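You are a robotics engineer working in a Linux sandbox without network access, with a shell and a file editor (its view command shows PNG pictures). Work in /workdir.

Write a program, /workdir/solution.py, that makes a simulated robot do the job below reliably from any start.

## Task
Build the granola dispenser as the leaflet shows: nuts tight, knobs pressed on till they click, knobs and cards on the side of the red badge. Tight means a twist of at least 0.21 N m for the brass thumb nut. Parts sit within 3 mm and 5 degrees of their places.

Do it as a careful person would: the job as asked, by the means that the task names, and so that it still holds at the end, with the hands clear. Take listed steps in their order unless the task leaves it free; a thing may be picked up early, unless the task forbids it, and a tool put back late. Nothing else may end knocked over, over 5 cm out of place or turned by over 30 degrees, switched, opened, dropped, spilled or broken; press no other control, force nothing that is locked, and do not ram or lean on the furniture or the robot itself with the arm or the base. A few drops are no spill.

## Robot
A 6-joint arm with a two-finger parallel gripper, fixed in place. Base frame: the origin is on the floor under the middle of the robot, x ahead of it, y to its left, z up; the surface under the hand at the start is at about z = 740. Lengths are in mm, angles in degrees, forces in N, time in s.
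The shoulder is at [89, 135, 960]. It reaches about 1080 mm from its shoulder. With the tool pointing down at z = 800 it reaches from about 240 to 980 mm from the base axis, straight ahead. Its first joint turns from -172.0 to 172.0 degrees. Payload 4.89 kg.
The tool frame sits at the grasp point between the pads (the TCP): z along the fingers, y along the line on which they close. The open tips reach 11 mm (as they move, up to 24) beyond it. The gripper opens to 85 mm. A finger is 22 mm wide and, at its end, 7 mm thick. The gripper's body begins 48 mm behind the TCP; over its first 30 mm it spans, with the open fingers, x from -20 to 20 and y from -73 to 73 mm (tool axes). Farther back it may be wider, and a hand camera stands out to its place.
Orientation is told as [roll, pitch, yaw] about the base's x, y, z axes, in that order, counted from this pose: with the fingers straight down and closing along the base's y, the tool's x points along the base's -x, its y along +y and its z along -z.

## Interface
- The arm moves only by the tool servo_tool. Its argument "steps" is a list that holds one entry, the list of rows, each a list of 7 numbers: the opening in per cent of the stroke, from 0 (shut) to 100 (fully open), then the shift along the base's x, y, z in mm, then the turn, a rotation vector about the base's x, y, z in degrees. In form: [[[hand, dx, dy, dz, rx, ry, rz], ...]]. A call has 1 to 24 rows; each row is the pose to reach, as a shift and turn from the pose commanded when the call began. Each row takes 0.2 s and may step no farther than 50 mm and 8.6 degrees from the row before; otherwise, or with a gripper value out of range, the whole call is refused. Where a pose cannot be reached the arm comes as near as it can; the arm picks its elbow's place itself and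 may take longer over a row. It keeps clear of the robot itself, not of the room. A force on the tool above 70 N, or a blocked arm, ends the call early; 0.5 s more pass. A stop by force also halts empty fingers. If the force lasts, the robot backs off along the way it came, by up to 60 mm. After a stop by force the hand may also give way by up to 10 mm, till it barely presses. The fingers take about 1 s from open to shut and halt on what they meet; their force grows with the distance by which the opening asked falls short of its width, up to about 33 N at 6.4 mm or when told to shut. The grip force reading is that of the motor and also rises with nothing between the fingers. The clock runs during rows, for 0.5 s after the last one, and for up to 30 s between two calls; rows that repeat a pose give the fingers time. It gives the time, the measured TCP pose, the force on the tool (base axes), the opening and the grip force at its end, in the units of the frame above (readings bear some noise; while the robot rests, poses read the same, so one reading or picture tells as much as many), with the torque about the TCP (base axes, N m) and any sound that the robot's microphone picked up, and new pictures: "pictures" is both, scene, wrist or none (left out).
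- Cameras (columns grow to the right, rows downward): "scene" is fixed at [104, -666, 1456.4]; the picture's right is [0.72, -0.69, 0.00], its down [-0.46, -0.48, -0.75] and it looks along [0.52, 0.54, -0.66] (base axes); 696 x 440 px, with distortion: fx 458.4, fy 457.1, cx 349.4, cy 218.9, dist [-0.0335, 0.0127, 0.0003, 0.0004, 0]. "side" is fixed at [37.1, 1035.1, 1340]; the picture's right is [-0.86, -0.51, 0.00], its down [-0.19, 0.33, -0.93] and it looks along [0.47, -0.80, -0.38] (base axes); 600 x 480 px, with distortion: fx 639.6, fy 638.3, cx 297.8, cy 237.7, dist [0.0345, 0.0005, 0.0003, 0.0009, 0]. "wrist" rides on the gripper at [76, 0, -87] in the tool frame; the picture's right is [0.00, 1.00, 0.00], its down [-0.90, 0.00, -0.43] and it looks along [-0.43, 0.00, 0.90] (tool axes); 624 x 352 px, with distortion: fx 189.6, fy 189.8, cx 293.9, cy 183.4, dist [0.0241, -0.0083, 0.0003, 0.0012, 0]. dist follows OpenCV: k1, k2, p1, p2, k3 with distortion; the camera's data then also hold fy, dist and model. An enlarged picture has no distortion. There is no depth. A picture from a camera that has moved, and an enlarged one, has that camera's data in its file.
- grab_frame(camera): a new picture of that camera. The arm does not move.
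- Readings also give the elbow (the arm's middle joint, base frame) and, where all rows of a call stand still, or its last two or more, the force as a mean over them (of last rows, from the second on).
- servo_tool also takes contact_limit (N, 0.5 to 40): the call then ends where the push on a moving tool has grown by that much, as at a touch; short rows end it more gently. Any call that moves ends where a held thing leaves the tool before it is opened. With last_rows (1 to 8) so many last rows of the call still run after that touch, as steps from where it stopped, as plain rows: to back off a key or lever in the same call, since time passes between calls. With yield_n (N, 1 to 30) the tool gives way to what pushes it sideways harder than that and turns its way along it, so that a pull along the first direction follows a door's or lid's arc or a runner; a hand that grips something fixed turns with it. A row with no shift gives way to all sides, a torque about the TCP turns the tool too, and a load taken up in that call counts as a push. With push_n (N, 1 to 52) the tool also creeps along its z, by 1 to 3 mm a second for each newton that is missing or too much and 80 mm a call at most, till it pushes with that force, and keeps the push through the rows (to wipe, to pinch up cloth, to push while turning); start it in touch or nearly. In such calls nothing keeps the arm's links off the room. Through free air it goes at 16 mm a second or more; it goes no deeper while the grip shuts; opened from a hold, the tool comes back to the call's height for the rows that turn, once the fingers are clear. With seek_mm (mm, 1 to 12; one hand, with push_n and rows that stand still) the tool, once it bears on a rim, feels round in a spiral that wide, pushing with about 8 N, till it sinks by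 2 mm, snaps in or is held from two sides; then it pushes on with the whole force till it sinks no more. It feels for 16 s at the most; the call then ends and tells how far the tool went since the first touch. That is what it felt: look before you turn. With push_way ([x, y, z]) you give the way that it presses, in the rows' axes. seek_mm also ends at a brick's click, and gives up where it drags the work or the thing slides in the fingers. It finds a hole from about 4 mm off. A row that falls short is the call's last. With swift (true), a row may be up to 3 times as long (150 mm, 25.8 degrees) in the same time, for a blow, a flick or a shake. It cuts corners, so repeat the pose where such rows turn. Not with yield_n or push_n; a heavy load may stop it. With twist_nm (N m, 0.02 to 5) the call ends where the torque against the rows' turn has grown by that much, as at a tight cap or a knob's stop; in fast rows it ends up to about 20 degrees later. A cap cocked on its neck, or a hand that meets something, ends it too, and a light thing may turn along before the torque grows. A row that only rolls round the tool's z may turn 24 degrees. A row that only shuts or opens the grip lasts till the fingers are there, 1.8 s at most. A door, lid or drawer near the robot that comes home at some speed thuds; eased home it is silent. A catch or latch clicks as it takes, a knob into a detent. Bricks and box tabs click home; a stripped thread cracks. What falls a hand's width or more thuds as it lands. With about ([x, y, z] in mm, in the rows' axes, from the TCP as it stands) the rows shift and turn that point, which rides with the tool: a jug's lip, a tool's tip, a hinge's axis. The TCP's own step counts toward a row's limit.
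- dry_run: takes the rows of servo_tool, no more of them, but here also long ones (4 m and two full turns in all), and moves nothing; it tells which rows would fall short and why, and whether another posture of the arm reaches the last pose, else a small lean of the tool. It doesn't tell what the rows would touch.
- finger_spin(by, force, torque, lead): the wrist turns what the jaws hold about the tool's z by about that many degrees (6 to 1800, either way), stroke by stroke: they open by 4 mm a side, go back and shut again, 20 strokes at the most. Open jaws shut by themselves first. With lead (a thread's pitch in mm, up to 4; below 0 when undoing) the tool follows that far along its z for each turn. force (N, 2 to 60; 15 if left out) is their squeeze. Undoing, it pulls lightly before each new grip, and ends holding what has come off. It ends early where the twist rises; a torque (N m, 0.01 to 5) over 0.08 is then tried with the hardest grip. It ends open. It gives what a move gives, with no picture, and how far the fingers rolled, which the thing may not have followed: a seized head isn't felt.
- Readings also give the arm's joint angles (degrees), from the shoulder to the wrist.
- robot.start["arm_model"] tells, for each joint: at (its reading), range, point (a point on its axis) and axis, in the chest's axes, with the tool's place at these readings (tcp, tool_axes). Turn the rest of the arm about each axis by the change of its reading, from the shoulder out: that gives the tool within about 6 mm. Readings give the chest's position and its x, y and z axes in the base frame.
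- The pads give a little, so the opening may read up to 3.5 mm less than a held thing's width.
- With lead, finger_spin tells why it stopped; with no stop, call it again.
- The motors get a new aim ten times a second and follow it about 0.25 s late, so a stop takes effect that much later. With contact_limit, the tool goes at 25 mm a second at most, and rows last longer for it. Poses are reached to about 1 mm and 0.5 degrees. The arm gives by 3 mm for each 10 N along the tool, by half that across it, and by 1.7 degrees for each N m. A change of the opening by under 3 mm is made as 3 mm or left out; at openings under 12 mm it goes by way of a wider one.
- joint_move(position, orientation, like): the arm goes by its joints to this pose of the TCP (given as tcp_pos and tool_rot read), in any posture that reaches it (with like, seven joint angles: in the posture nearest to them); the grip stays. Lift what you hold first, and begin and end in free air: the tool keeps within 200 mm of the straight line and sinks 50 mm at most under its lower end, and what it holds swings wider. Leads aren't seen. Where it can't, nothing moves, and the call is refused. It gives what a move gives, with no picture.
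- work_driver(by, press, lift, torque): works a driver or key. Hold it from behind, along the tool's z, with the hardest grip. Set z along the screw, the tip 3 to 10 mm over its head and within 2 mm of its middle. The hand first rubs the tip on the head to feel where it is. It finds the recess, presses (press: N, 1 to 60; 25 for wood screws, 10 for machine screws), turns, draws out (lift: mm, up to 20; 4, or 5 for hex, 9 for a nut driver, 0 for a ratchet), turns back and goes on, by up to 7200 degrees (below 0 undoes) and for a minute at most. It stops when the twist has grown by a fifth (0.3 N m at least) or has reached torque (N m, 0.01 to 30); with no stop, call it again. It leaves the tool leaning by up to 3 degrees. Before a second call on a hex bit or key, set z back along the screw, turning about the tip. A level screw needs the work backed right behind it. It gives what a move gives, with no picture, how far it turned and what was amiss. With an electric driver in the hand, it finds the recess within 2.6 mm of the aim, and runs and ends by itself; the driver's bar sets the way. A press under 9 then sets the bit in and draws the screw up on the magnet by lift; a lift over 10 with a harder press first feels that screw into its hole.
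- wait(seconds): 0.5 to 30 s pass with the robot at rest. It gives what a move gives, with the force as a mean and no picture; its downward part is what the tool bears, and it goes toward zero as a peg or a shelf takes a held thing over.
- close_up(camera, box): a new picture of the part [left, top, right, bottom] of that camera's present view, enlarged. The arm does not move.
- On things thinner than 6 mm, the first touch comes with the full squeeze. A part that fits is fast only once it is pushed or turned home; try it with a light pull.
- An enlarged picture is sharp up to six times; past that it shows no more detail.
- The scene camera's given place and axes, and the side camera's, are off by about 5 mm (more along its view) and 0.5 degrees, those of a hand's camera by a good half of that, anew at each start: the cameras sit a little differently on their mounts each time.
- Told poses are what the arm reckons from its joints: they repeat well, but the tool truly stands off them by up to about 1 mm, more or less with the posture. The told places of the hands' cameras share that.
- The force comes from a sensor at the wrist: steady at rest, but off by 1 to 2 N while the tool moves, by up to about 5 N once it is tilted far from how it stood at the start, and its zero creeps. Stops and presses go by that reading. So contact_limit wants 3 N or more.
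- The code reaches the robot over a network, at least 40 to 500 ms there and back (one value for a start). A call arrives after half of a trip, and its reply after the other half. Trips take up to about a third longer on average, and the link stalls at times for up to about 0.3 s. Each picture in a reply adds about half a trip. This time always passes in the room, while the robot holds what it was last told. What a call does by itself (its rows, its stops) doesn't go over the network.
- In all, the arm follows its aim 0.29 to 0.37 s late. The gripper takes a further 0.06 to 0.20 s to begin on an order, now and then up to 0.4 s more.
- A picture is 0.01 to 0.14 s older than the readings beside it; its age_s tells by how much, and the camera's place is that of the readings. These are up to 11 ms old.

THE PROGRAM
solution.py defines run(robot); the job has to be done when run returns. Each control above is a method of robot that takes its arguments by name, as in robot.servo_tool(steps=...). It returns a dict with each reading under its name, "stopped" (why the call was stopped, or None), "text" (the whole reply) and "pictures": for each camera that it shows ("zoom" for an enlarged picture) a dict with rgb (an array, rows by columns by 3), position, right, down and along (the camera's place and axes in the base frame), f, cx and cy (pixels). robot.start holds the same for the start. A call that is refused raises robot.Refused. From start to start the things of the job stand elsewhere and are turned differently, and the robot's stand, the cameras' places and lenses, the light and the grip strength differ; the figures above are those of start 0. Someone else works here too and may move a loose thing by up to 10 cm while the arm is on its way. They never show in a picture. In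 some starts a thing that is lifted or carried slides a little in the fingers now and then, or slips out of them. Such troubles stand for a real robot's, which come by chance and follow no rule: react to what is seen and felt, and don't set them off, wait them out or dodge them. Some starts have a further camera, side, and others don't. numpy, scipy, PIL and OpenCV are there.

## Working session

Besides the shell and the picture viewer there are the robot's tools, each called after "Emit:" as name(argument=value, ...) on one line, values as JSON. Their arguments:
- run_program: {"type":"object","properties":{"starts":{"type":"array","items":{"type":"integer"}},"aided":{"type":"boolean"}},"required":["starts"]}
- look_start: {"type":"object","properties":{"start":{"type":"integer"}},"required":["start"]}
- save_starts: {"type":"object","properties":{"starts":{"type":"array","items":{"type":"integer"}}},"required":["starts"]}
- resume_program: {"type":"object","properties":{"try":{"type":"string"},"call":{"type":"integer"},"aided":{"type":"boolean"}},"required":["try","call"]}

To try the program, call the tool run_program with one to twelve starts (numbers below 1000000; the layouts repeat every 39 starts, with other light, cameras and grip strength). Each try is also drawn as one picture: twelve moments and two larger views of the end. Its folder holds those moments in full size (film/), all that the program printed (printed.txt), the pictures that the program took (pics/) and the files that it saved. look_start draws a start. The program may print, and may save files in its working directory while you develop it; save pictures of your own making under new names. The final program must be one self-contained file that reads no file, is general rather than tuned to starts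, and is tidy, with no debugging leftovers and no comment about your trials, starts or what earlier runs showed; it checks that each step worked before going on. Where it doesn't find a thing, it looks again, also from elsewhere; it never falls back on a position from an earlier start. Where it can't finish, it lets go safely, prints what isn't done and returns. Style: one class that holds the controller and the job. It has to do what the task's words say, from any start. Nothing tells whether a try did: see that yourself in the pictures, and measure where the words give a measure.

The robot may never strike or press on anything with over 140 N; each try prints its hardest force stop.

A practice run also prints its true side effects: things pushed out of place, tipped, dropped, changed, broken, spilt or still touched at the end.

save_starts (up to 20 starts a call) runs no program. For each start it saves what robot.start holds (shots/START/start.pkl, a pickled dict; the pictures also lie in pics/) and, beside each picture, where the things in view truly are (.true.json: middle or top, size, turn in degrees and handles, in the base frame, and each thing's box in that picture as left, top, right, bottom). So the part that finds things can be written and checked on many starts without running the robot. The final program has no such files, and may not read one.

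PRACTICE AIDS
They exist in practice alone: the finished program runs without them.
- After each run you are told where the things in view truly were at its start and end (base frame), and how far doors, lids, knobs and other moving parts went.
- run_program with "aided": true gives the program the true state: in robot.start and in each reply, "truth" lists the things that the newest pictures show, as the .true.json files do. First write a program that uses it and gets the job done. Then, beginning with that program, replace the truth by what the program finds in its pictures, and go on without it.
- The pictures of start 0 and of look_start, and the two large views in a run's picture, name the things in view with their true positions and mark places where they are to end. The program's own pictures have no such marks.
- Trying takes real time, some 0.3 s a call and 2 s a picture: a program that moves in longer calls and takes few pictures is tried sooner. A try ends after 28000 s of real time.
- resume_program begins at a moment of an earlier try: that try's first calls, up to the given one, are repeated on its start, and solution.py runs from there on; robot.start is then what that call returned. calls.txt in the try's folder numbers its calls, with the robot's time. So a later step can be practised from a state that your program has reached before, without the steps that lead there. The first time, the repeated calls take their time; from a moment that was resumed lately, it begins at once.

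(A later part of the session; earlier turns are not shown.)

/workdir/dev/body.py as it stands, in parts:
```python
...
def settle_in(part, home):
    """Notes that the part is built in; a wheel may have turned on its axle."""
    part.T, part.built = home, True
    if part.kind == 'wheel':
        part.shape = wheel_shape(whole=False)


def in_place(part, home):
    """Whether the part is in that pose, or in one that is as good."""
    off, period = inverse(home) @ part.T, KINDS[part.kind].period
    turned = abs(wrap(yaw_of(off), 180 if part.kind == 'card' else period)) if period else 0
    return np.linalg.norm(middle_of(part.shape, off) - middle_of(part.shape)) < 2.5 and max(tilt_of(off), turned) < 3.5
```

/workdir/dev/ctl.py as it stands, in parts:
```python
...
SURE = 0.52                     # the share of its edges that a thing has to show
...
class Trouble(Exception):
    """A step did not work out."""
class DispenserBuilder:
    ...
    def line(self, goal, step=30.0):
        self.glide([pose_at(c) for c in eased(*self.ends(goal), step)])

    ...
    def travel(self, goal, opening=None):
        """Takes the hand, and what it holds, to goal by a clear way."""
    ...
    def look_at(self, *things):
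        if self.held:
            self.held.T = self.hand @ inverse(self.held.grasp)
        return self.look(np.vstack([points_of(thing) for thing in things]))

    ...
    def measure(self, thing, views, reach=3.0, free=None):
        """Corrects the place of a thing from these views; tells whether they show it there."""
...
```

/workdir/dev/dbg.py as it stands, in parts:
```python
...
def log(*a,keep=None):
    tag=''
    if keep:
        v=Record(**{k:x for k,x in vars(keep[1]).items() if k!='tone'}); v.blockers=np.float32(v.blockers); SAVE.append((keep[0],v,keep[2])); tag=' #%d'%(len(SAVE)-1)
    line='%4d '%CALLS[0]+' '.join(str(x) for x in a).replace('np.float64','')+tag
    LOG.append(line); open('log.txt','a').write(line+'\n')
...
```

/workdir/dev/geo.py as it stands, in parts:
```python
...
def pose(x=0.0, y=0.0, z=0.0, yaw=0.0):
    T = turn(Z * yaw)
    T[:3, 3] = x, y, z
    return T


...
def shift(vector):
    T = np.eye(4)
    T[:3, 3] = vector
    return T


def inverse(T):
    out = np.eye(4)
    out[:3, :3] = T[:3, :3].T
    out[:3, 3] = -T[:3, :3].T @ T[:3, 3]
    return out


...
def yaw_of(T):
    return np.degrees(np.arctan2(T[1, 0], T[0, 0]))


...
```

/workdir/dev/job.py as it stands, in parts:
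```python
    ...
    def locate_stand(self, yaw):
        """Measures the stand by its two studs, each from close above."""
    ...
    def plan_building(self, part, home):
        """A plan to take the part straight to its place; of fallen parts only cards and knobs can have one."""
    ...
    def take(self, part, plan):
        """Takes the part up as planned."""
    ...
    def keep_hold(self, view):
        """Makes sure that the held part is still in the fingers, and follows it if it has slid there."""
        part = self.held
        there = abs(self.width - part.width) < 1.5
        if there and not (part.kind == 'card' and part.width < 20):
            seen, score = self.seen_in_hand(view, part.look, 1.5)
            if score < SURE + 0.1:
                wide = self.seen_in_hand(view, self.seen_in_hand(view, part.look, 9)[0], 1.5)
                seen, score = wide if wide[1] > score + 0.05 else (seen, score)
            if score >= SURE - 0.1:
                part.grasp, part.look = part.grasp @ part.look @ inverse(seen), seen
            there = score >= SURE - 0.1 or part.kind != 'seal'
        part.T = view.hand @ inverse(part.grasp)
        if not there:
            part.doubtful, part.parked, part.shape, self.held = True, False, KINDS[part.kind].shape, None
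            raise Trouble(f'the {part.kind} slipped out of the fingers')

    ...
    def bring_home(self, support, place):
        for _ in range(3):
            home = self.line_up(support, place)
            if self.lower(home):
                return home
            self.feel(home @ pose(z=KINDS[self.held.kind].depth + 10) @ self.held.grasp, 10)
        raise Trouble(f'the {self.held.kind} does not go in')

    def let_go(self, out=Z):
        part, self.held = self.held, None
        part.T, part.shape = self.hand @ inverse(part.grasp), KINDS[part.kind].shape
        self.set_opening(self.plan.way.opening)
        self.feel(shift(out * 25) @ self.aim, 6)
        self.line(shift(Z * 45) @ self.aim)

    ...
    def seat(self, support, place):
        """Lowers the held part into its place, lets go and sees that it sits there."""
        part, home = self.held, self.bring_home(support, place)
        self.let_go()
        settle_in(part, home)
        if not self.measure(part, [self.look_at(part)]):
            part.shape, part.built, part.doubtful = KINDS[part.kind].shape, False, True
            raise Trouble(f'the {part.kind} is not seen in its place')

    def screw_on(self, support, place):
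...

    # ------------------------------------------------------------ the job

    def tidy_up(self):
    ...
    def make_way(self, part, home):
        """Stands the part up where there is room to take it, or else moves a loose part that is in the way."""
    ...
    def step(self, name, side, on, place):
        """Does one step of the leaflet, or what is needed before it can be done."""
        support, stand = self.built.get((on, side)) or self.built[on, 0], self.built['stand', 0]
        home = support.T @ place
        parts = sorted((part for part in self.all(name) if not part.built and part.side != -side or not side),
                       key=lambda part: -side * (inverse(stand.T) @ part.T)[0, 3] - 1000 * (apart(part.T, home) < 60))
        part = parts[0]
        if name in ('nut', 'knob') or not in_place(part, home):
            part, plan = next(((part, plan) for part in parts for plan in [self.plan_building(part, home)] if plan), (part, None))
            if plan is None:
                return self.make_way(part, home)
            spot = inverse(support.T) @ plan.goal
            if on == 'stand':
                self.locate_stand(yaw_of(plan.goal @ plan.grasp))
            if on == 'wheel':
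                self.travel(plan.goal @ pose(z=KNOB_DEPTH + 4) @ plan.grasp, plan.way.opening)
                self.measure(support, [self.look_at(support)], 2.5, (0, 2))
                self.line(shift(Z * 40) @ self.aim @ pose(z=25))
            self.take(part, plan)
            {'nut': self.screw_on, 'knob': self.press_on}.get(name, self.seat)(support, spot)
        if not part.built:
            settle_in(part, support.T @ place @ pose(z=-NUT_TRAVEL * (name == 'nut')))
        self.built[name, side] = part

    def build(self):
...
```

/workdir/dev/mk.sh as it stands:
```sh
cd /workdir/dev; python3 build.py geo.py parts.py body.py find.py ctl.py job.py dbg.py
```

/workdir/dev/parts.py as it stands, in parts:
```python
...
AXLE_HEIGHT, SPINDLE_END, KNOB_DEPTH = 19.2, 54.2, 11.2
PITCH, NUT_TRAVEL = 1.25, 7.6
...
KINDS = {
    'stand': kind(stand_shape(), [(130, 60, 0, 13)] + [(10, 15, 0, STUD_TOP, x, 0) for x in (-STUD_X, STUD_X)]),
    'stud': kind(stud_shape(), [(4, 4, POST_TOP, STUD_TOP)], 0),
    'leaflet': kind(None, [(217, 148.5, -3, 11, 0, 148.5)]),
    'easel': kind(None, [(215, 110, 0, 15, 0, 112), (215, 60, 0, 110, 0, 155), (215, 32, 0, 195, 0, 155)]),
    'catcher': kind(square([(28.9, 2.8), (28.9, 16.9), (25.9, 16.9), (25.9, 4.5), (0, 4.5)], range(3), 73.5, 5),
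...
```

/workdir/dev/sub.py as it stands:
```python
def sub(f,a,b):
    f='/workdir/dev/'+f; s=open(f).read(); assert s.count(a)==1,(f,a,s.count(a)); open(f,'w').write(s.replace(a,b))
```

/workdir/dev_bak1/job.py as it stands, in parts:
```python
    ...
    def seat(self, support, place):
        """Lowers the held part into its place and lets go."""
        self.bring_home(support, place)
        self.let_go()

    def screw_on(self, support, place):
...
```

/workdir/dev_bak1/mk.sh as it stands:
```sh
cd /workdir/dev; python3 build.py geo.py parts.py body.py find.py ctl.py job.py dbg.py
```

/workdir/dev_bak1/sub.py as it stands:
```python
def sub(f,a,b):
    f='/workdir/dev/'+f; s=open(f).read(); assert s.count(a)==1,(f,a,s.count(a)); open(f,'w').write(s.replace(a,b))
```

```bash
cd /workdir/dev && cat find.py && cat EXP_drop.py && cat sh2.py && cat feas.py
```

```text
from body import *


# ---------------------------------------------------------------- finding things on the table

CELL, LAYER, BINS, RIM = 2.5, 4, 8, 60
PLAN_CORNER, PLAN_SIZE = (250, -900), (362, 720)


def slopes(view):
    """How fast and in which direction the picture changes at each pixel, and what its grain accounts for."""
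    grey = view.tone.mean(2, keepdims=True)
    planes = np.dstack([grey, view.tone - grey])
    gx, gy = (cv2.Sobel(planes, -1, *order) / 8 for order in ((1, 0), (0, 1)))
    xx, xy, yy = (gx * gx).sum(2), (gx * gy).sum(2), (gy * gy).sum(2)
    slope = np.sqrt(xx + yy)
    return slope, np.arctan2(2 * xy, xx - yy) / 2, 0.6 + 2.5 * np.percentile(slope, 30)


def edge_rays(view):
    """For each pixel on an edge: its ray, the ray one pixel further along the edge, and how clear the edge is."""
    slope, angle, floor = slopes(view)
    pixels = np.dstack(np.meshgrid(np.arange(view.size[0]), np.arange(view.size[1])))
    across = np.dstack([np.cos(angle), np.sin(angle)])
    keep = (slope > 0.6 * floor) & (slope >= sample(slope, pixels + across)) & (slope >= sample(slope, pixels - across))
    if view.taken is not None:
        keep &= view.taken == 0
    order = np.argsort(slope[keep])
    slope, pixels, across = slope[keep][order], pixels[keep][order], across[keep][order]
    return rays_of(view, pixels), rays_of(view, pixels + across @ [[0, 1], [-1, 0]]), slope ** 2 / (slope ** 2 + floor ** 2)


def rays_of(view, pixels):
    return np.c_[(pixels - view.c) / view.f, np.ones(len(pixels))] @ view.T[:3, :3].T


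def landing(view, rays, height):
    """Where these rays meet the level at that height."""
    return view.T[:2, 3] + rays[:, :2] * (height - view.T[2, 3]) / np.minimum(rays[:, 2:], -0.05)


def edge_layer(views, rays, height, corner, size):
    """A plan of the level at this height: for each direction, how well the views agree on an edge in each cell."""
    total, count = np.zeros((*size, BINS), np.float32), np.zeros(size, np.float32)
    for view, (first, second, strength) in zip(views, rays):
        frame = (landing(view, rays_of(view, np.array([(0, 0), (1, 0), (1, 1), (0, 1)]) * view.size), height) - corner) / CELL
        low, high = (np.clip(end, 0, size).astype(int) for end in (frame.min(0), frame.max(0)))
        if (high - low).min() < 3:
            continue
        seen = cv2.fillConvexPoly(np.zeros(high - low, np.float32), np.int32(frame - low)[:, ::-1].copy(), 1)
        at = landing(view, first, height)
        along = landing(view, second, height) - at
        cell = np.rint((at - corner) / CELL).astype(int) - low
        keep = ((cell >= 0) & (cell < high - low)).all(1)
        direction = np.arctan2(along[keep, 1], along[keep, 0]) * BINS / np.pi
        marks = np.zeros((*seen.shape, BINS), np.float32)
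        for step in (-0.3, 0.3):
            marks[(*cell[keep].T, np.rint(direction + step).astype(int) % BINS)] = strength[keep]
        window = np.s_[low[0]:high[0], low[1]:high[1]]
        total[window] += 0.35 * marks + 0.65 * cv2.dilate(marks, np.ones((3, 3)))
        count[window] += seen
    total /= np.maximum(count, min(len(views), 1.5))[..., None]
    total -= cv2.blur(total.mean(2), (5, 5))[..., None]
    return np.ascontiguousarray((100 * total).astype(np.int16).transpose(2, 0, 1))


def edge_volume(views, corner, size, height):
    """The plans of all levels up to this height, with a rim round them, by direction, level and cell."""
    rays = [edge_rays(view) for view in views]
    return np.stack([edge_layer(views, rays, corner[2] + z, corner[:2] - RIM * CELL, np.add(size, 2 * RIM))
                     for z in np.arange(0, height + LAYER, LAYER)], 1)


def template(s):
    """Points (x, y, z, direction) on the shape's more or less level edges as seen from above."""
    pieces = visible_pieces(s, Z * 3000, length=6)
    pieces = pieces[abs(unit(pieces[:, 1] - pieces[:, 0])[:, 2]) < 0.55]
    pieces = pieces[np.linspace(0, len(pieces) - 1, min(len(pieces), 72)).astype(int)]
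    along = pieces[:, 1] - pieces[:, 0]
    return np.c_[pieces.mean(1), np.arctan2(along[:, 1], along[:, 0])]


def candidates(s, period, volume, corner, allowed, count):
    """The scores and poses, on the allowed levels and cells, at which the plans best show this shape."""
    points, (levels, *size) = template(s), allowed.shape
    radius = np.linalg.norm(points[:, :2], axis=1).max()
    yaws = np.arange(0, period or 1, np.degrees(1.3 * CELL / radius))
    best, which = np.zeros(allowed.shape, np.int16), np.zeros(allowed.shape, np.int16)
    for index, yaw in enumerate(yaws):
        total = np.zeros_like(best)
        steps = np.rint(apply(pose(yaw=yaw), points[:, :3]) / (CELL, CELL, LAYER)).astype(int) + (RIM, RIM, 0)
        for (i, j, k), direction in zip(steps.tolist(), np.rint((points[:, 3] + np.radians(yaw)) * BINS / np.pi).astype(int) % BINS):
            total += volume[direction, k:k + levels, i:i + size[0], j:j + size[1]]
        which[total > best] = index
        np.maximum(best, total, out=best)
    level, best = (allowed * best).argmax(0), np.float32((allowed * best).max(0) / 100 / len(points))
    peaks = np.argwhere((best == cv2.dilate(best, np.ones((9, 9)))) & (best > 0.15))
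    return [(best[i, j], pose(*corner + (CELL * i, CELL * j, LAYER * level[i, j]), yaws[which[level[i, j], i, j]]))
            for i, j in peaks[np.argsort(-best[tuple(peaks.T)])[:count]]]


def tint_of(rgb):
    """Colours as logarithms: brightness, red over green and green over blue."""
    return np.log(np.asarray(rgb, np.float32) + 8) @ np.array([[1 / 3, 1, 0], [1 / 3, -1, 1], [1 / 3, 0, -1]], np.float32)


def bare_masks(views):
    """For each view, where it shows bare table: wide smooth stretches of the commonest light colour."""
    tints = [tint_of(cv2.blur(view.rgb, (5, 5))) for view in views]
    some = np.vstack([tint[::8, ::8].reshape(-1, 3) for tint in tints])
    table = np.median(some[some[:, 0] >= np.percentile(some[:, 0], 55)], axis=0)
    masks = []
    for view, tint in zip(views, tints):
        slope, _, floor = slopes(view)
        plain = (slope < floor) & ((abs(tint - table)[..., 1:].max(2) < 0.1) | (view.rgb.max(2) > 250))
        _, label, stats, _ = cv2.connectedComponentsWithStats(cv2.erode(np.uint8(plain), np.ones((3, 3))), connectivity=4)
        masks.append(cv2.dilate(np.uint8((label > 0) & (stats[label, cv2.CC_STAT_AREA] > 5000)), np.ones((5, 5))))
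    return masks


def showing(views, point, count=4):
    """The nearest views that have this point in them."""
    seeing = [view for view in views if inside(view, project(view, point), 10)]
    return sorted(seeing, key=lambda view: np.linalg.norm(view.T[:3, 3] - point))[:count]


def tints_at(points, views):
    """The colours that the views show at these points, against the light parts of each picture."""
    found = [np.zeros((0, 3))]
    for view in views if len(points) else ():
        pixels = project(view, points)
        all_over = tint_of(view.rgb[::12, ::12].reshape(-1, 3))
        table = np.median(all_over[all_over[:, 0] >= np.percentile(all_over[:, 0], 70)], axis=0)
        found.append((tint_of(sample(view.rgb, pixels)) - table)[inside(view, pixels)])
    return np.vstack(found)


def colour_share(colour, points, views):
    tints = tints_at(points, views)
    return ((tints > colour[0]) & (tints < colour[1])).all(1).sum() / max(len(tints), 1)


def pocket_merit(T, views):
    """How much the front of a hopper in this pose looks like its pocket, which is beige."""
    points = [(x, y, 76) for x in range(-28, 29, 8) for y in (-52, -50, -48)] + [(x, -50, z) for x in (-29.5, 29.5) for z in (82, 90, 97)]
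    warmth = tints_at(apply(T, points), views)[:, 1:].sum(1)
    return np.clip(warmth, -0.05, 0.15).sum() / max(len(warmth), 20) + 0.1 * fit(pocket_shape(), T, views, 1.0, (1,))[1]


def facing(name, T, views):
    """T turned so that the badge, the orange card or the pocket is in front, and how well the colours suit it."""
    if name == 'hopper':
        T = max((T @ pose(yaw=yaw) for yaw in FOUR), key=lambda T: pocket_merit(T, views))
    options = [T, T @ pose(yaw=180)] if name in ('stand', 'holder') else [T]
    shares = [max(colour_share(colour, apply(T, points), views) for colour, points in KIT[name][1]) for T in options]
    return options[np.argmax(shares)], max(shares)


def examine(name, T, views):
    """A candidate's pose, refined, and its merit; the merit is 0 if its colours or edges are wrong."""
    views = showing(views, apply(T, Z * KINDS[name].boxes[0][3] / 2))
    if facing(name, T, views)[1] < 0.15:
        return T, 0.0
    T, score = fit(KINDS[name].shape, T, views, 4, FLAT if KINDS[name].period else (0, 1), 4)
    T, share = facing(name, T, views)
    return T, (score + 0.2 * share) * (score > 0.25 and share > 0.25)


def overlap(one, other):
    return gaps(moved_balls(one.T, part_balls(one.kind)), boxes_of([other])).min() < -4 or \
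        np.linalg.norm(one.T[:3, 3] - other.T[:3, 3]) < 22


def detect(views, wanted, corner, allowed):
    """Finds up to so many standing things of each wanted kind on the allowed cells."""
    volume, options = edge_volume(views, corner, allowed.shape, STUD_TOP), []
    for name, count in wanted.items():
        for score, T in candidates(KINDS[name].shape, KINDS[name].period, volume, corner, allowed[None], count + 5):
            T, merit = examine(name, T, views)
            if merit and score + merit > 0.75:
                options.append(thing_of(name, T, merit=score + merit))
    found = []
    for thing in sorted(options, key=lambda thing: -thing.merit):
        if sum(other.kind == thing.kind for other in found) < wanted[thing.kind] and \
                not any(overlap(thing, other) or overlap(other, thing) for other in found):
            found.append(thing)
    return found


def discount(view, known):
    """Tells the view what these things hide, and which of its edges are theirs."""
    view.blockers = np.concatenate([apply(view.hand, view.fingers)] + [apply(t.T, t.shape.faces) for t in known])
    view.taken = np.zeros(view.size[::-1], np.uint8)
    for thing in known:
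        ends = project(view, visible_pieces(placed(thing.shape, thing.T), view.T[:3, 3], view.blockers))
        width = 3 * view.f[0] / np.linalg.norm(view.T[:3, 3] - thing.T[:3, 3])
        cv2.polylines(view.taken, list(np.int32(np.rint(ends))), False, 1, int(2 + width))
    return view


def colour_on(thing, T, views):
    """The share of the thing's colour on what the views show of it in this pose."""
    skin, faces = apply(T, skin_of(thing.shape)), apply(T, thing.shape.faces)
    return np.mean([colour_share(thing.colour, skin[~hidden(skin, view.T[:3, 3], np.concatenate([faces, view.blockers]))], [view])
                    for view in views])


def lying(thing, views, corner, allowed, floor, hunches=()):
    """The poses, standing or fallen, in which the views may show this thing, the likeliest first."""
    form, period, options, found = thing.shape, KINDS[thing.kind].period, [], []
    lies = [(laid(form, tilt, spin), 360 if tilt % 180 else min(period, 90))
            for tilt in (range(0, 181, 15) if KINDS[thing.kind].pinches else (0,)) for spin in range(0, period or 1, 90)]
    height = max(corners_of(form, lie)[:, 2].max() for lie, _ in lies) + LAYER * len(allowed)
    volume = edge_volume(views, corner, allowed.shape[1:], height)
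    for lie, turns in lies:
        options += [(score + 0.1 * (lie[2, 2] > 0.99), T @ lie)
                    for score, T in candidates(placed(form, lie), turns, volume, corner, allowed, 4)]
    for T in [*hunches] + [T for _, T in sorted(options, key=lambda option: -option[0])]:
        seeing = showing(views, middle_of(form, T))
        if len(found) < 24 and seeing and colour_on(thing, T, seeing) > 0.12:
            T, share = fit_lying(form, fit_lying(form, T, seeing, 4, FLAT, 5)[0], seeing, 3, range(6), 5)
            colour, sunk = colour_on(thing, T, seeing), max(0, floor - 1.5 - corners_of(form, T)[:, 2].min())
            found.append(Record(T=T, share=share, colour=colour, merit=proof(form, T, seeing) * min(1, 2 * colour) / (1 + sunk / 4)))
    return sorted(found, key=lambda option: -option.merit)


def print_amount(T, views):
    """How much print the views show where a card in this pose has its headline."""
    x, z = np.meshgrid(np.arange(-21, 21, 0.6), np.arange(34, 47, 0.6))
    patches = [sample(view.tone, project(view, apply(T, np.dstack([x, 0 * x + 1.4 * np.sign((view.T - T)[:3, 3] @ T[:3, 1]), z]))))
               for view in views]
    return sum(abs(patch - cv2.blur(patch, (7, 7))).mean() for patch in patches)


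def right_way_up(name, T, views, floor):
    """Of the poses that have the same outline as T, the true or the most upright one; exact if it stands on the floor."""
    if name == 'card':
        T = max((T @ turn(Y * a, Z * 26) for a in FOUR), key=lambda T: print_amount(T, views) - print_amount(T @ turn(Y * 180, Z * 26), views))
    if name == 'wheel':
        T = max((T @ turn(Y * a, Z * AXLE_HEIGHT) for a in range(360)), key=lambda T: T[2, 2])
    if name == 'bridge':
        T = max((T @ turn(X * a, Z * 5) for a in TWO), key=lambda T: T[2, 2])
    if tilt_of(T) < 5 and abs(T[2, 3] - floor) < 2.5:
        T = pose(*T[:2, 3], floor, yaw_of(T))
    return facing(name, T, views)[0] if name in KIT and tilt_of(T) < 12 else T


def plan_points(corner, size, z=0.0):
    return corner + np.dstack([*np.meshgrid(*(CELL * np.arange(n) for n in size), indexing='ij'), np.full(size, z)])


def seen_bare(views, masks, points):
    """Through which of these points some view sees bare table."""
    bare = np.zeros(points.shape[:-1], bool)
    for view, mask in zip(views, masks):
        pixels = project(view, points)
        bare |= inside(view, pixels) & (sample(mask, pixels) > 0)
    return bare


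def table_top(bare):
    """The cells within the outline of the widest bare stretch."""
    _, label, stats, _ = cv2.connectedComponentsWithStats(np.uint8(bare))
    widest = label == 1 + np.argmax(stats[1:, cv2.CC_STAT_AREA])
    return cv2.fillConvexPoly(np.zeros(bare.shape, np.uint8), cv2.convexHull(cv2.findNonZero(np.uint8(widest))), 1) > 0


def grown(cells, margin):
    return cv2.dilate(np.uint8(cells), np.ones((1 + 2 * round(margin / CELL),) * 2)) > 0


def find_leaflet(bare, corner, near):
    """The leaflet and its easel near this point, told by its foot: covered table, with bare table before it and at its ends."""
    offsets = plan_points(np.array([-250, -250, 0]), (201, 201))[::2, ::2]
    cells = plan_points(corner, bare.shape)[::2, ::2]
    allowed, found = np.linalg.norm(cells - near, axis=2) < 450, []
    for yaw in range(360):
        x, y = apply(pose(yaw=-yaw), offsets).transpose(2, 0, 1)[:2]
        under, before, beside = (abs(x) < 208) & (abs(y - 24) < 20), (abs(x) < 208) & (abs(y + 6) < 10), (abs(abs(x) - 226) < 14) & (abs(y - 24) < 20)
        kernel = before / before.sum() + beside / beside.sum() / 2 - 1.5 * under / under.sum()
        score = cv2.filter2D(np.float32(bare[::2, ::2]), -1, kernel, borderType=cv2.BORDER_CONSTANT) * allowed
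        found.append((score.max(), pose(*cells.reshape(-1, 3)[score.argmax()], yaw)))
    score, T = max(found, key=lambda item: item[0])
    return [thing_of('easel', T), thing_of('leaflet', T @ pose(0, 12, 4) @ turn(X * 60))] if score > 0.9 else []


def covered(things, corner, size, margin, above=-np.inf):
    """The cells that lie under these things (what of them reaches above that height) or within the margin of them."""
    cover = np.zeros(size, np.uint8)
    for thing in things:
        for hx, hy, foot, top, x, y in thing.boxes:
            box = apply(thing.T, list(itertools.product((x - hx, x + hx), (y - hy, y + hy), (foot, top))))
            if box[:, 2].max() > above:
                cv2.fillConvexPoly(cover, cv2.convexHull(np.int32(np.rint((box - corner) / CELL))[:, 1::-1].copy()), 1)
    return grown(cover, margin)


def strangers(views, masks, unexplained, corner):
    """Boxes round whatever else stands on the table, as high as the views leave room for."""
    _, label, stats, _ = cv2.connectedComponentsWithStats(cv2.morphologyEx(np.uint8(unexplained), cv2.MORPH_OPEN, np.ones((9, 9))))
    found = []
    for index in range(1, len(stats)):
        points = corner + CELL * np.pad(np.argwhere(label == index), ((0, 0), (0, 1)))
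        columns = points[::1 + len(points) // 400] + np.arange(10, 290, 20)[:, None, None] * Z
        heights = 10 + 20 * np.cumprod(~seen_bare(views, masks, columns), axis=0).sum(0)
        (x, y), size, yaw = cv2.minAreaRect(np.float32(points[:, :2]))
        found.append(thing_of('stranger', pose(x, y, corner[2], yaw), boxes=[(size[0] / 2, size[1] / 2, 0, np.percentile(heights, 75), 0, 0)]))
    return found
import random
random.seed(int(j.hand[1,3]))
MODE=open('/workdir/dev/MODE').read().strip()
DATA=[]
def slim(v): return Record(**{k:x for k,x in vars(v).items() if k!='tone'})
order=[t for n in ('nut','knob','chute','seal','lid','wheel','housing','card','hopper') for t in j.all(n)]
S=j.built['stand',0]
for i,part in enumerate(order):
    try:
        leans=LEANS if MODE=='natural' else (-45,45,-35,35)
        plan=j.choose(part,lambda g:[shift(Z*100)@part.T],leans)
        if plan is None: log('no plan',part.kind); continue
        j.plan=plan; T0=part.T.copy()
        if not j.take(part,plan): log('not taken',part.kind); continue
        toward=unit((np.array([640,S.T[1,3],0])-T0[:3,3])*(1,1,0))
        if MODE=='natural':
            j.line(shift(Z*(80 if i%2 else 0))@j.aim)
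            j.opening=plan.way.opening
            j.servo([shift(toward*d)@j.aim for d in ((15,40,65,80) if i%2 else (0,0,0))])
        else:
            j.line(shift(Z*70)@j.aim)
            a=-np.sign(plan.lean)*(88 if i%2 else 108)
            g=j.aim@turn(Y*a)
            j.line(g); low=(apply(j.hand@inverse(part.grasp),part_balls(part.kind)[:,:3])[:,2]).min()
            j.feel(shift(Z*(j.table+(12 if part.kind!='card' else 70)-low))@j.aim)
            j.set_opening(plan.way.opening)
        part.T=j.hand@inverse(part.grasp); j.held=None; part.shape=KINDS[part.kind].shape; slip=part.T.copy()
        j.line(shift(Z*80)@j.aim)
        last=np.array([*slip[:2,3],j.table]); part.T=pose(*last)
        views=j.scan([(last+(x,y,0),330) for x,y in ((-50,70),(50,70),(50,-70),(-50,-70))])
        DATA.append(Record(kind=part.kind,slip=slip,views=[slim(v) for v in views],things=[Record(**vars(t)) for t in j.things if t is not part],table=j.table,top=j.top))
        log('dropped',part.kind,fmt(slip),len(views))
    except Trouble as e:
        log('trouble',part.kind,e); j.held=None; j.set_opening(60); j.line(shift(Z*80)@j.aim)
pickle.dump(DATA,open('drops.pkl','wb'))
import sys,pickle,glob
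from body import *; from draw import *; from mont import mont
ims=[];lab=[]
for a in sys.argv[3:]:
    d,idx=a.split(':'); S=pickle.load(open(glob.glob('/workdir/runs/%s/save.pkl'%d.replace('s','_start'))[0],'rb'))
    for i in eval('['+idx+']'): ims.append(overlay(S[i][1],[(S[i][0],S[i][2])])); lab.append('%s #%d'%(d,i))
mont(ims,int(sys.argv[1]),labels=lab,scale=float(sys.argv[2]))
import sys,time; sys.path.insert(0,'/workdir')
from solution import *
W=pickle.load(open('/workdir/dev/world.pkl','rb'))
def one(s):
    things,top=W[s]
    st=pickle.load(open(f'/workdir/shots/{s}/start.pkl','rb'))
    j=DispenserBuilder(Record(start=st)); j.top=np.pad(top,((20,0),(0,0)))
    j.things=[thing_of(t.kind,t.T,**({'boxes':t.boxes} if t.kind=='stranger' else {})) for t in things]+[thing_of('card',np.eye(4),slot=sl,side=sd) for sl,sd in zip(SLOTS,(-1,1))]; j.sort_cards()
    for L in j.all('leaflet'): j.things.append(thing_of('easel',L.T)); L.T=L.T@pose(0,12,4)@turn(X*60)
    S,=j.all('stand'); j.built['stand',0]=S; out=[]; t0=time.time(); j.reply['t']=0
    def take(part,pl):
        j.plan=pl; j.cur=part
        r1=j.route(j.aim,shift(pl.come*pl.hover)@part.T@pl.grasp,pl.way.opening); j.held=part
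        over=shift((pl.goal[:3,2] if part.kind=='knob' else Z)*(KINDS[part.kind].depth+30))@pl.goal@pl.grasp
        r2=j.route(shift(Z*42)@part.T@pl.grasp,over,pl.way.width,moved_balls(inverse(pl.grasp),part_balls(part.kind))); j.held=None; j.aim=shift(Z*70)@pl.goal@pl.grasp; part.slot=None
        if pl.total>15+5*(part.kind=='knob') or r1 is None or r2 is None: out.append('%s:%.0f/%.0f%s%s'%(part.kind,tilt_of(part.T@pl.grasp),pl.total,'!1'*(r1 is None),'!2'*(r2 is None)))
    def put(goal): out.append('PARK %s(%d,%d)w%d'%(j.cur.kind,*j.cur.T[:2,3],j.plan.way.width)); j.cur.T=goal; j.cur.parked=True
    def locate(yaw):
        for sd in (-1,1): j.built['stud',sd]=thing_of('stud',S.T@pose(sd*STUD_X))
    j.take,j.put_down,j.locate_stand=take,put,locate
    j.seat=j.screw_on=j.press_on=j.travel=j.line=j.measure=j.look_at=lambda *a:None
    for name,side,on,place in STEPS:
        try:
            for _ in range(4):
                if (name,side) not in j.built: j.step(name,side,on,place)
            if (name,side) not in j.built: out.append('FAIL '+name); break
        except Trouble as e: out.append('FAIL '+str(e)); break
    return '%d %.0fs %s'%(s,time.time()-t0,' '.join(out))
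from multiprocessing import Pool
with Pool(2) as p:
    for r in p.imap(one,[int(a) for a in sys.argv[1:]] or list(W)): print(r)
```

```bash
cd /workdir/dev && grep -n "PARK" -A14 /workdir/runs/029_start11/log.txt | sed 's/  */ /g' | cut -c1-170 | head -40; grep -n "" /workdir/runs/029_start11/trace.txt | head -0
```

```text
54: 145 TAKE nut [ 873.34 -358.07 739.46] r[0. 0. 0.] lean 15 -> 15 to tilt 0 [405. 260.] cost 6.5 PARK width 28 t 522.9
55- 148 measure nut moved [0.9 1.1 0. ] r[0. 0. 0.] 0.83 #25
56- 151 measure nut moved [-0.2 0.07 0. ] r[0. 0. 0.] 0.78 #26
57- 154 grip 27.6 23.7 [ 1. 0.4 -0.7]
58- 155 measure nut moved [1.14 0.57 0. ] r[0. 0. 0.] 0.8 #27
59- 155 grasp off plan [-0.77 -0.5 0.15] r[-0.23 0.25 -0.18]
60- 155 in hand [-0.26 0.11 0.54] r[-0. 2.14 -0. ] 0.88 #28
61- 160 in hand [ 0.07 -0.02 -0.09] r[-0. -0.08 0. ] 0.9 #29
62- 162 stop touch [ 0.8 0.2 -0.3]
63: 165 TAKE nut [405.57 259.87 739.46] r[ 0. 0. 29.98] lean 0 -> 0 to tilt 0 [655.99 65.08] cost 0.7 PARK width 28 t 567.8
64- 168 measure nut moved [-0.91 0.2 0. ] r[0. 0. 0.] 0.82 #30
65- 171 measure nut moved [-2.1 -0.13 0. ] r[0. 0. 0.] 0.1 #31
66- 173 TROUBLE the nut could not be picked up
67- 173 look for nut [404.68 259.59 739.46] r[ 0. 0. 29.98]
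68- 185 sighting nut 280 range(0, 16, 4) [341.09 202.5 748.27] tilt 3 share 0.73 colour 0.85 merit 9.7
69- 191 sighting nut 30 range(0, 28, 4) [341.1 202.34 748.21] tilt 4 share 0.84 colour 0.95 merit 14.5
70- 191 confirm nut 3 [340.72 201.66 739.31] r[-3.42 1.91 -0.01] #32
71- 191 TAKE nut [340.72 201.66 739.46] r[ 0. 0. -0.07] lean 0 -> 0 to tilt 0 [655.99 65.08] cost 8.4 width 28 t 612.8
72- 193 measure nut moved [0.56 1.13 0. ] r[0. 0. 0.] 0.85 #33
73- 196 measure nut moved [0.12 0.15 0. ] r[0. 0. 0.] 0.86 #34
74- 199 grip 27.6 23.6 [ 0.6 0.2 -0.3]
75- 200 measure nut moved [0.33 0.03 0. ] r[0. 0. 0.] 0.79 #35
76- 200 grasp off plan [-0.33 -0.57 -0.34] r[-0.07 -0.15 0.07]
77- 200 in hand [-0.31 0.06 0.54] r[0. 2.55 0. ] 0.87 #36
--
186: 383 TAKE knob [ 892.37 -475.62 739.46] r[0. 0. 0.] lean 30 -> 60 to tilt 90 [ 730.32 -274.68] cost 35.6 PARK width 34.5 t 1173.5
187- 387 measure knob moved [0.57 1.2 0. ] r[0. 0. 0.] 0.76 #95
188- 390 measure knob moved [ 0.49 -0.02 0. ] r[0. 0. 0.] 0.78 #96
189- 393 grip 34.1 23.9 [ 1.3 -0.1 -0.2]
190- 394 measure knob moved [0.19 0.35 0. ] r[0. 0. 0.] 0.88 #97
191- 394 grasp off plan [-0. -0.53 0.35] r[-0.17 -0.01 -0.02]
192- 394 in hand [-0.22 0.01 0.31] r[0. 0.18 0. ] 0.88 #98
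193- 399 in hand [ 1.46 0.03 -1.84] r[-0. -0.56 0. ] 0.84 #99
194- 401 stop touch [-0.1 -3.3 0.4]
195- 404 look for knob [ 730.52 -274.54 753.95] r[-24.09 90.24 46.75]
196- 417 sighting knob 280 range(0, 16, 4) [ 735.7 -265.43 755.85] tilt 90 share 0.63 colour 1.00 merit 8.3
197- 417 sighting knob 280 range(0, 16, 4) [ 690.24 -532. 777.17] tilt 61 share 0.60 colour 0.27 merit 3.8
198- 417 sighting knob 280 range(0, 16, 4) [ 656.53 -540.66 761.57] tilt 123 share 0.43 colour 0.47 merit 3.2
199- 423 sighting knob 30 range(0, 28, 4) [ 736.3 -265.22 756.53] tilt 90 share 0.64 colour 1.00 merit 12.4
200- 423 confirm knob 3 [ 729.85 -271.69 756.47] r[ 41.55 100.46 101.21] #100
```

```bash
cd /workdir/dev && python3 - <<'E'
from sub import sub
sub('job.py','''        """Lowers the held part into its place, lets go and sees that it sits there."""
        part, home = self.held, self.bring_home(support, place)
        self.let_go()
        settle_in(part, home)
        if not self.measure(part, [self.look_at(part)]):
            part.shape, part.built, part.doubtful = KINDS[part.kind].shape, False, True
            raise Trouble(f'the {part.kind} is not seen in its place')
''','''        """Lowers the held part into its place and lets go."""
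        self.bring_home(support, place)
        self.let_go()
''')
sub('job.py','''        part = parts[0]
        if name in ('nut', 'knob') or not in_place(part, home):
            part, plan = next(((part, plan) for part in parts for plan in [self.plan_building(part, home)] if plan), (part, None))
            if plan is None:
                return self.make_way(part, home)
            spot = inverse(support.T) @ plan.goal
            if on == 'stand':
                self.locate_stand(yaw_of(plan.goal @ plan.grasp))
            if on == 'wheel':
                self.travel(plan.goal @ pose(z=KNOB_DEPTH + 4) @ plan.grasp, plan.way.opening)
                self.measure(support, [self.look_at(support)], 2.5, (0, 2))
                self.line(shift(Z * 40) @ self.aim @ pose(z=25))
            self.take(part, plan)
            {'nut': self.screw_on, 'knob': self.press_on}.get(name, self.seat)(support, spot)
        if not part.built:
            settle_in(part, support.T @ place @ pose(z=-NUT_TRAVEL * (name == 'nut')))
        self.built[name, side] = part
''','''        part, fastened = parts[0], name in ('nut', 'knob')
        if fastened or not in_place(part, home):
            part, plan = next(((part, plan) for part in parts for plan in [self.plan_building(part, home)] if plan), (part, None))
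            if plan is None:
                return self.make_way(part, home)
            self.fit_in(part, plan, support, place)
        else:
            settle_in(part, home)
        self.built[name, side] = part
''')
sub('job.py','''    # ------------------------------------------------------------ the job
''','''    def fit_in(self, part, plan, support, place):
        """Takes the part as planned, builds it in at that place on its support and makes sure that it is there."""
        spot, fasten = inverse(support.T) @ plan.goal, {'nut': self.screw_on, 'knob': self.press_on}.get(part.kind)
        if support.kind == 'stand':
            self.locate_stand(yaw_of(plan.goal @ plan.grasp))
        if support.kind == 'wheel':
            self.travel(plan.goal @ pose(z=KNOB_DEPTH + 4) @ plan.grasp, plan.way.opening)
            self.measure(support, [self.look_at(support)], 2.5, (0, 2))
            self.line(shift(Z * 40) @ self.aim @ pose(z=25))
        self.take(part, plan)
        (fasten or self.seat)(support, spot)
        settle_in(part, support.T @ place @ pose(z=-NUT_TRAVEL * (part.kind == 'nut')))
        if not fasten and not self.measure(part, [self.look_at(part)]):
            part.shape, part.built, part.doubtful = KINDS[part.kind].shape, False, True
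            raise Trouble(f'the {part.kind} is not seen in its place')

    # ------------------------------------------------------------ the job
''')
sub('job.py',"part, fastened = parts[0], name in ('nut', 'knob')\n        if fastened or not","part = parts[0]\n        if name in ('nut', 'knob') or not")
sub('job.py',"there = score >= SURE - 0.1 or part.kind != 'seal'","there = score >= SURE + 0.1 or part.kind != 'seal'")
E
sh mk.sh; ls RESUME EXP.py 2>&1; grep -n "in hand" /workdir/runs/029*/log.txt | head -0; python3 - <<'E'
import glob,re
# in-hand scores by kind in run 029
import collections
S=collections.defaultdict(list)
for f in glob.glob('/workdir/runs/029*/log.txt'):
    k=None
    for l in open(f):
        m=re.search(r'TAKE (\w+)',l)
        if m:k=m[1]
        if 'in hand' in l: S[k].append(float(l.split()[-2]))
for k,v in S.items(): print(k,sorted(v)[:6],len(v))
E
```

```text
ls: cannot access 'RESUME': No such file or directory
ls: cannot access 'EXP.py': No such file or directory
catcher [0.82, 0.84, 0.86, 0.88, 0.88, 0.89] 18
bridge [0.78, 0.78, 0.78, 0.8, 0.81, 0.81] 18
nut [0.83, 0.83, 0.84, 0.84, 0.85, 0.85] 34
chute [0.51, 0.57, 0.62, 0.67, 0.67, 0.68] 33
housing [0.41, 0.51, 0.57, 0.72, 0.73, 0.76] 36
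wheel [0.57, 0.63, 0.66, 0.68, 0.69, 0.7] 30
knob [0.7, 0.73, 0.73, 0.76, 0.78, 0.79] 38
seal [0.31, 0.41, 0.41, 0.71, 0.71, 0.71] 40
hopper [0.51, 0.52, 0.52, 0.52, 0.53, 0.53] 48
card [0.7, 0.75, 0.75, 0.75, 0.75, 0.76] 6
lid [0.67, 0.67, 0.76, 0.8, 0.8, 0.81] 20
```

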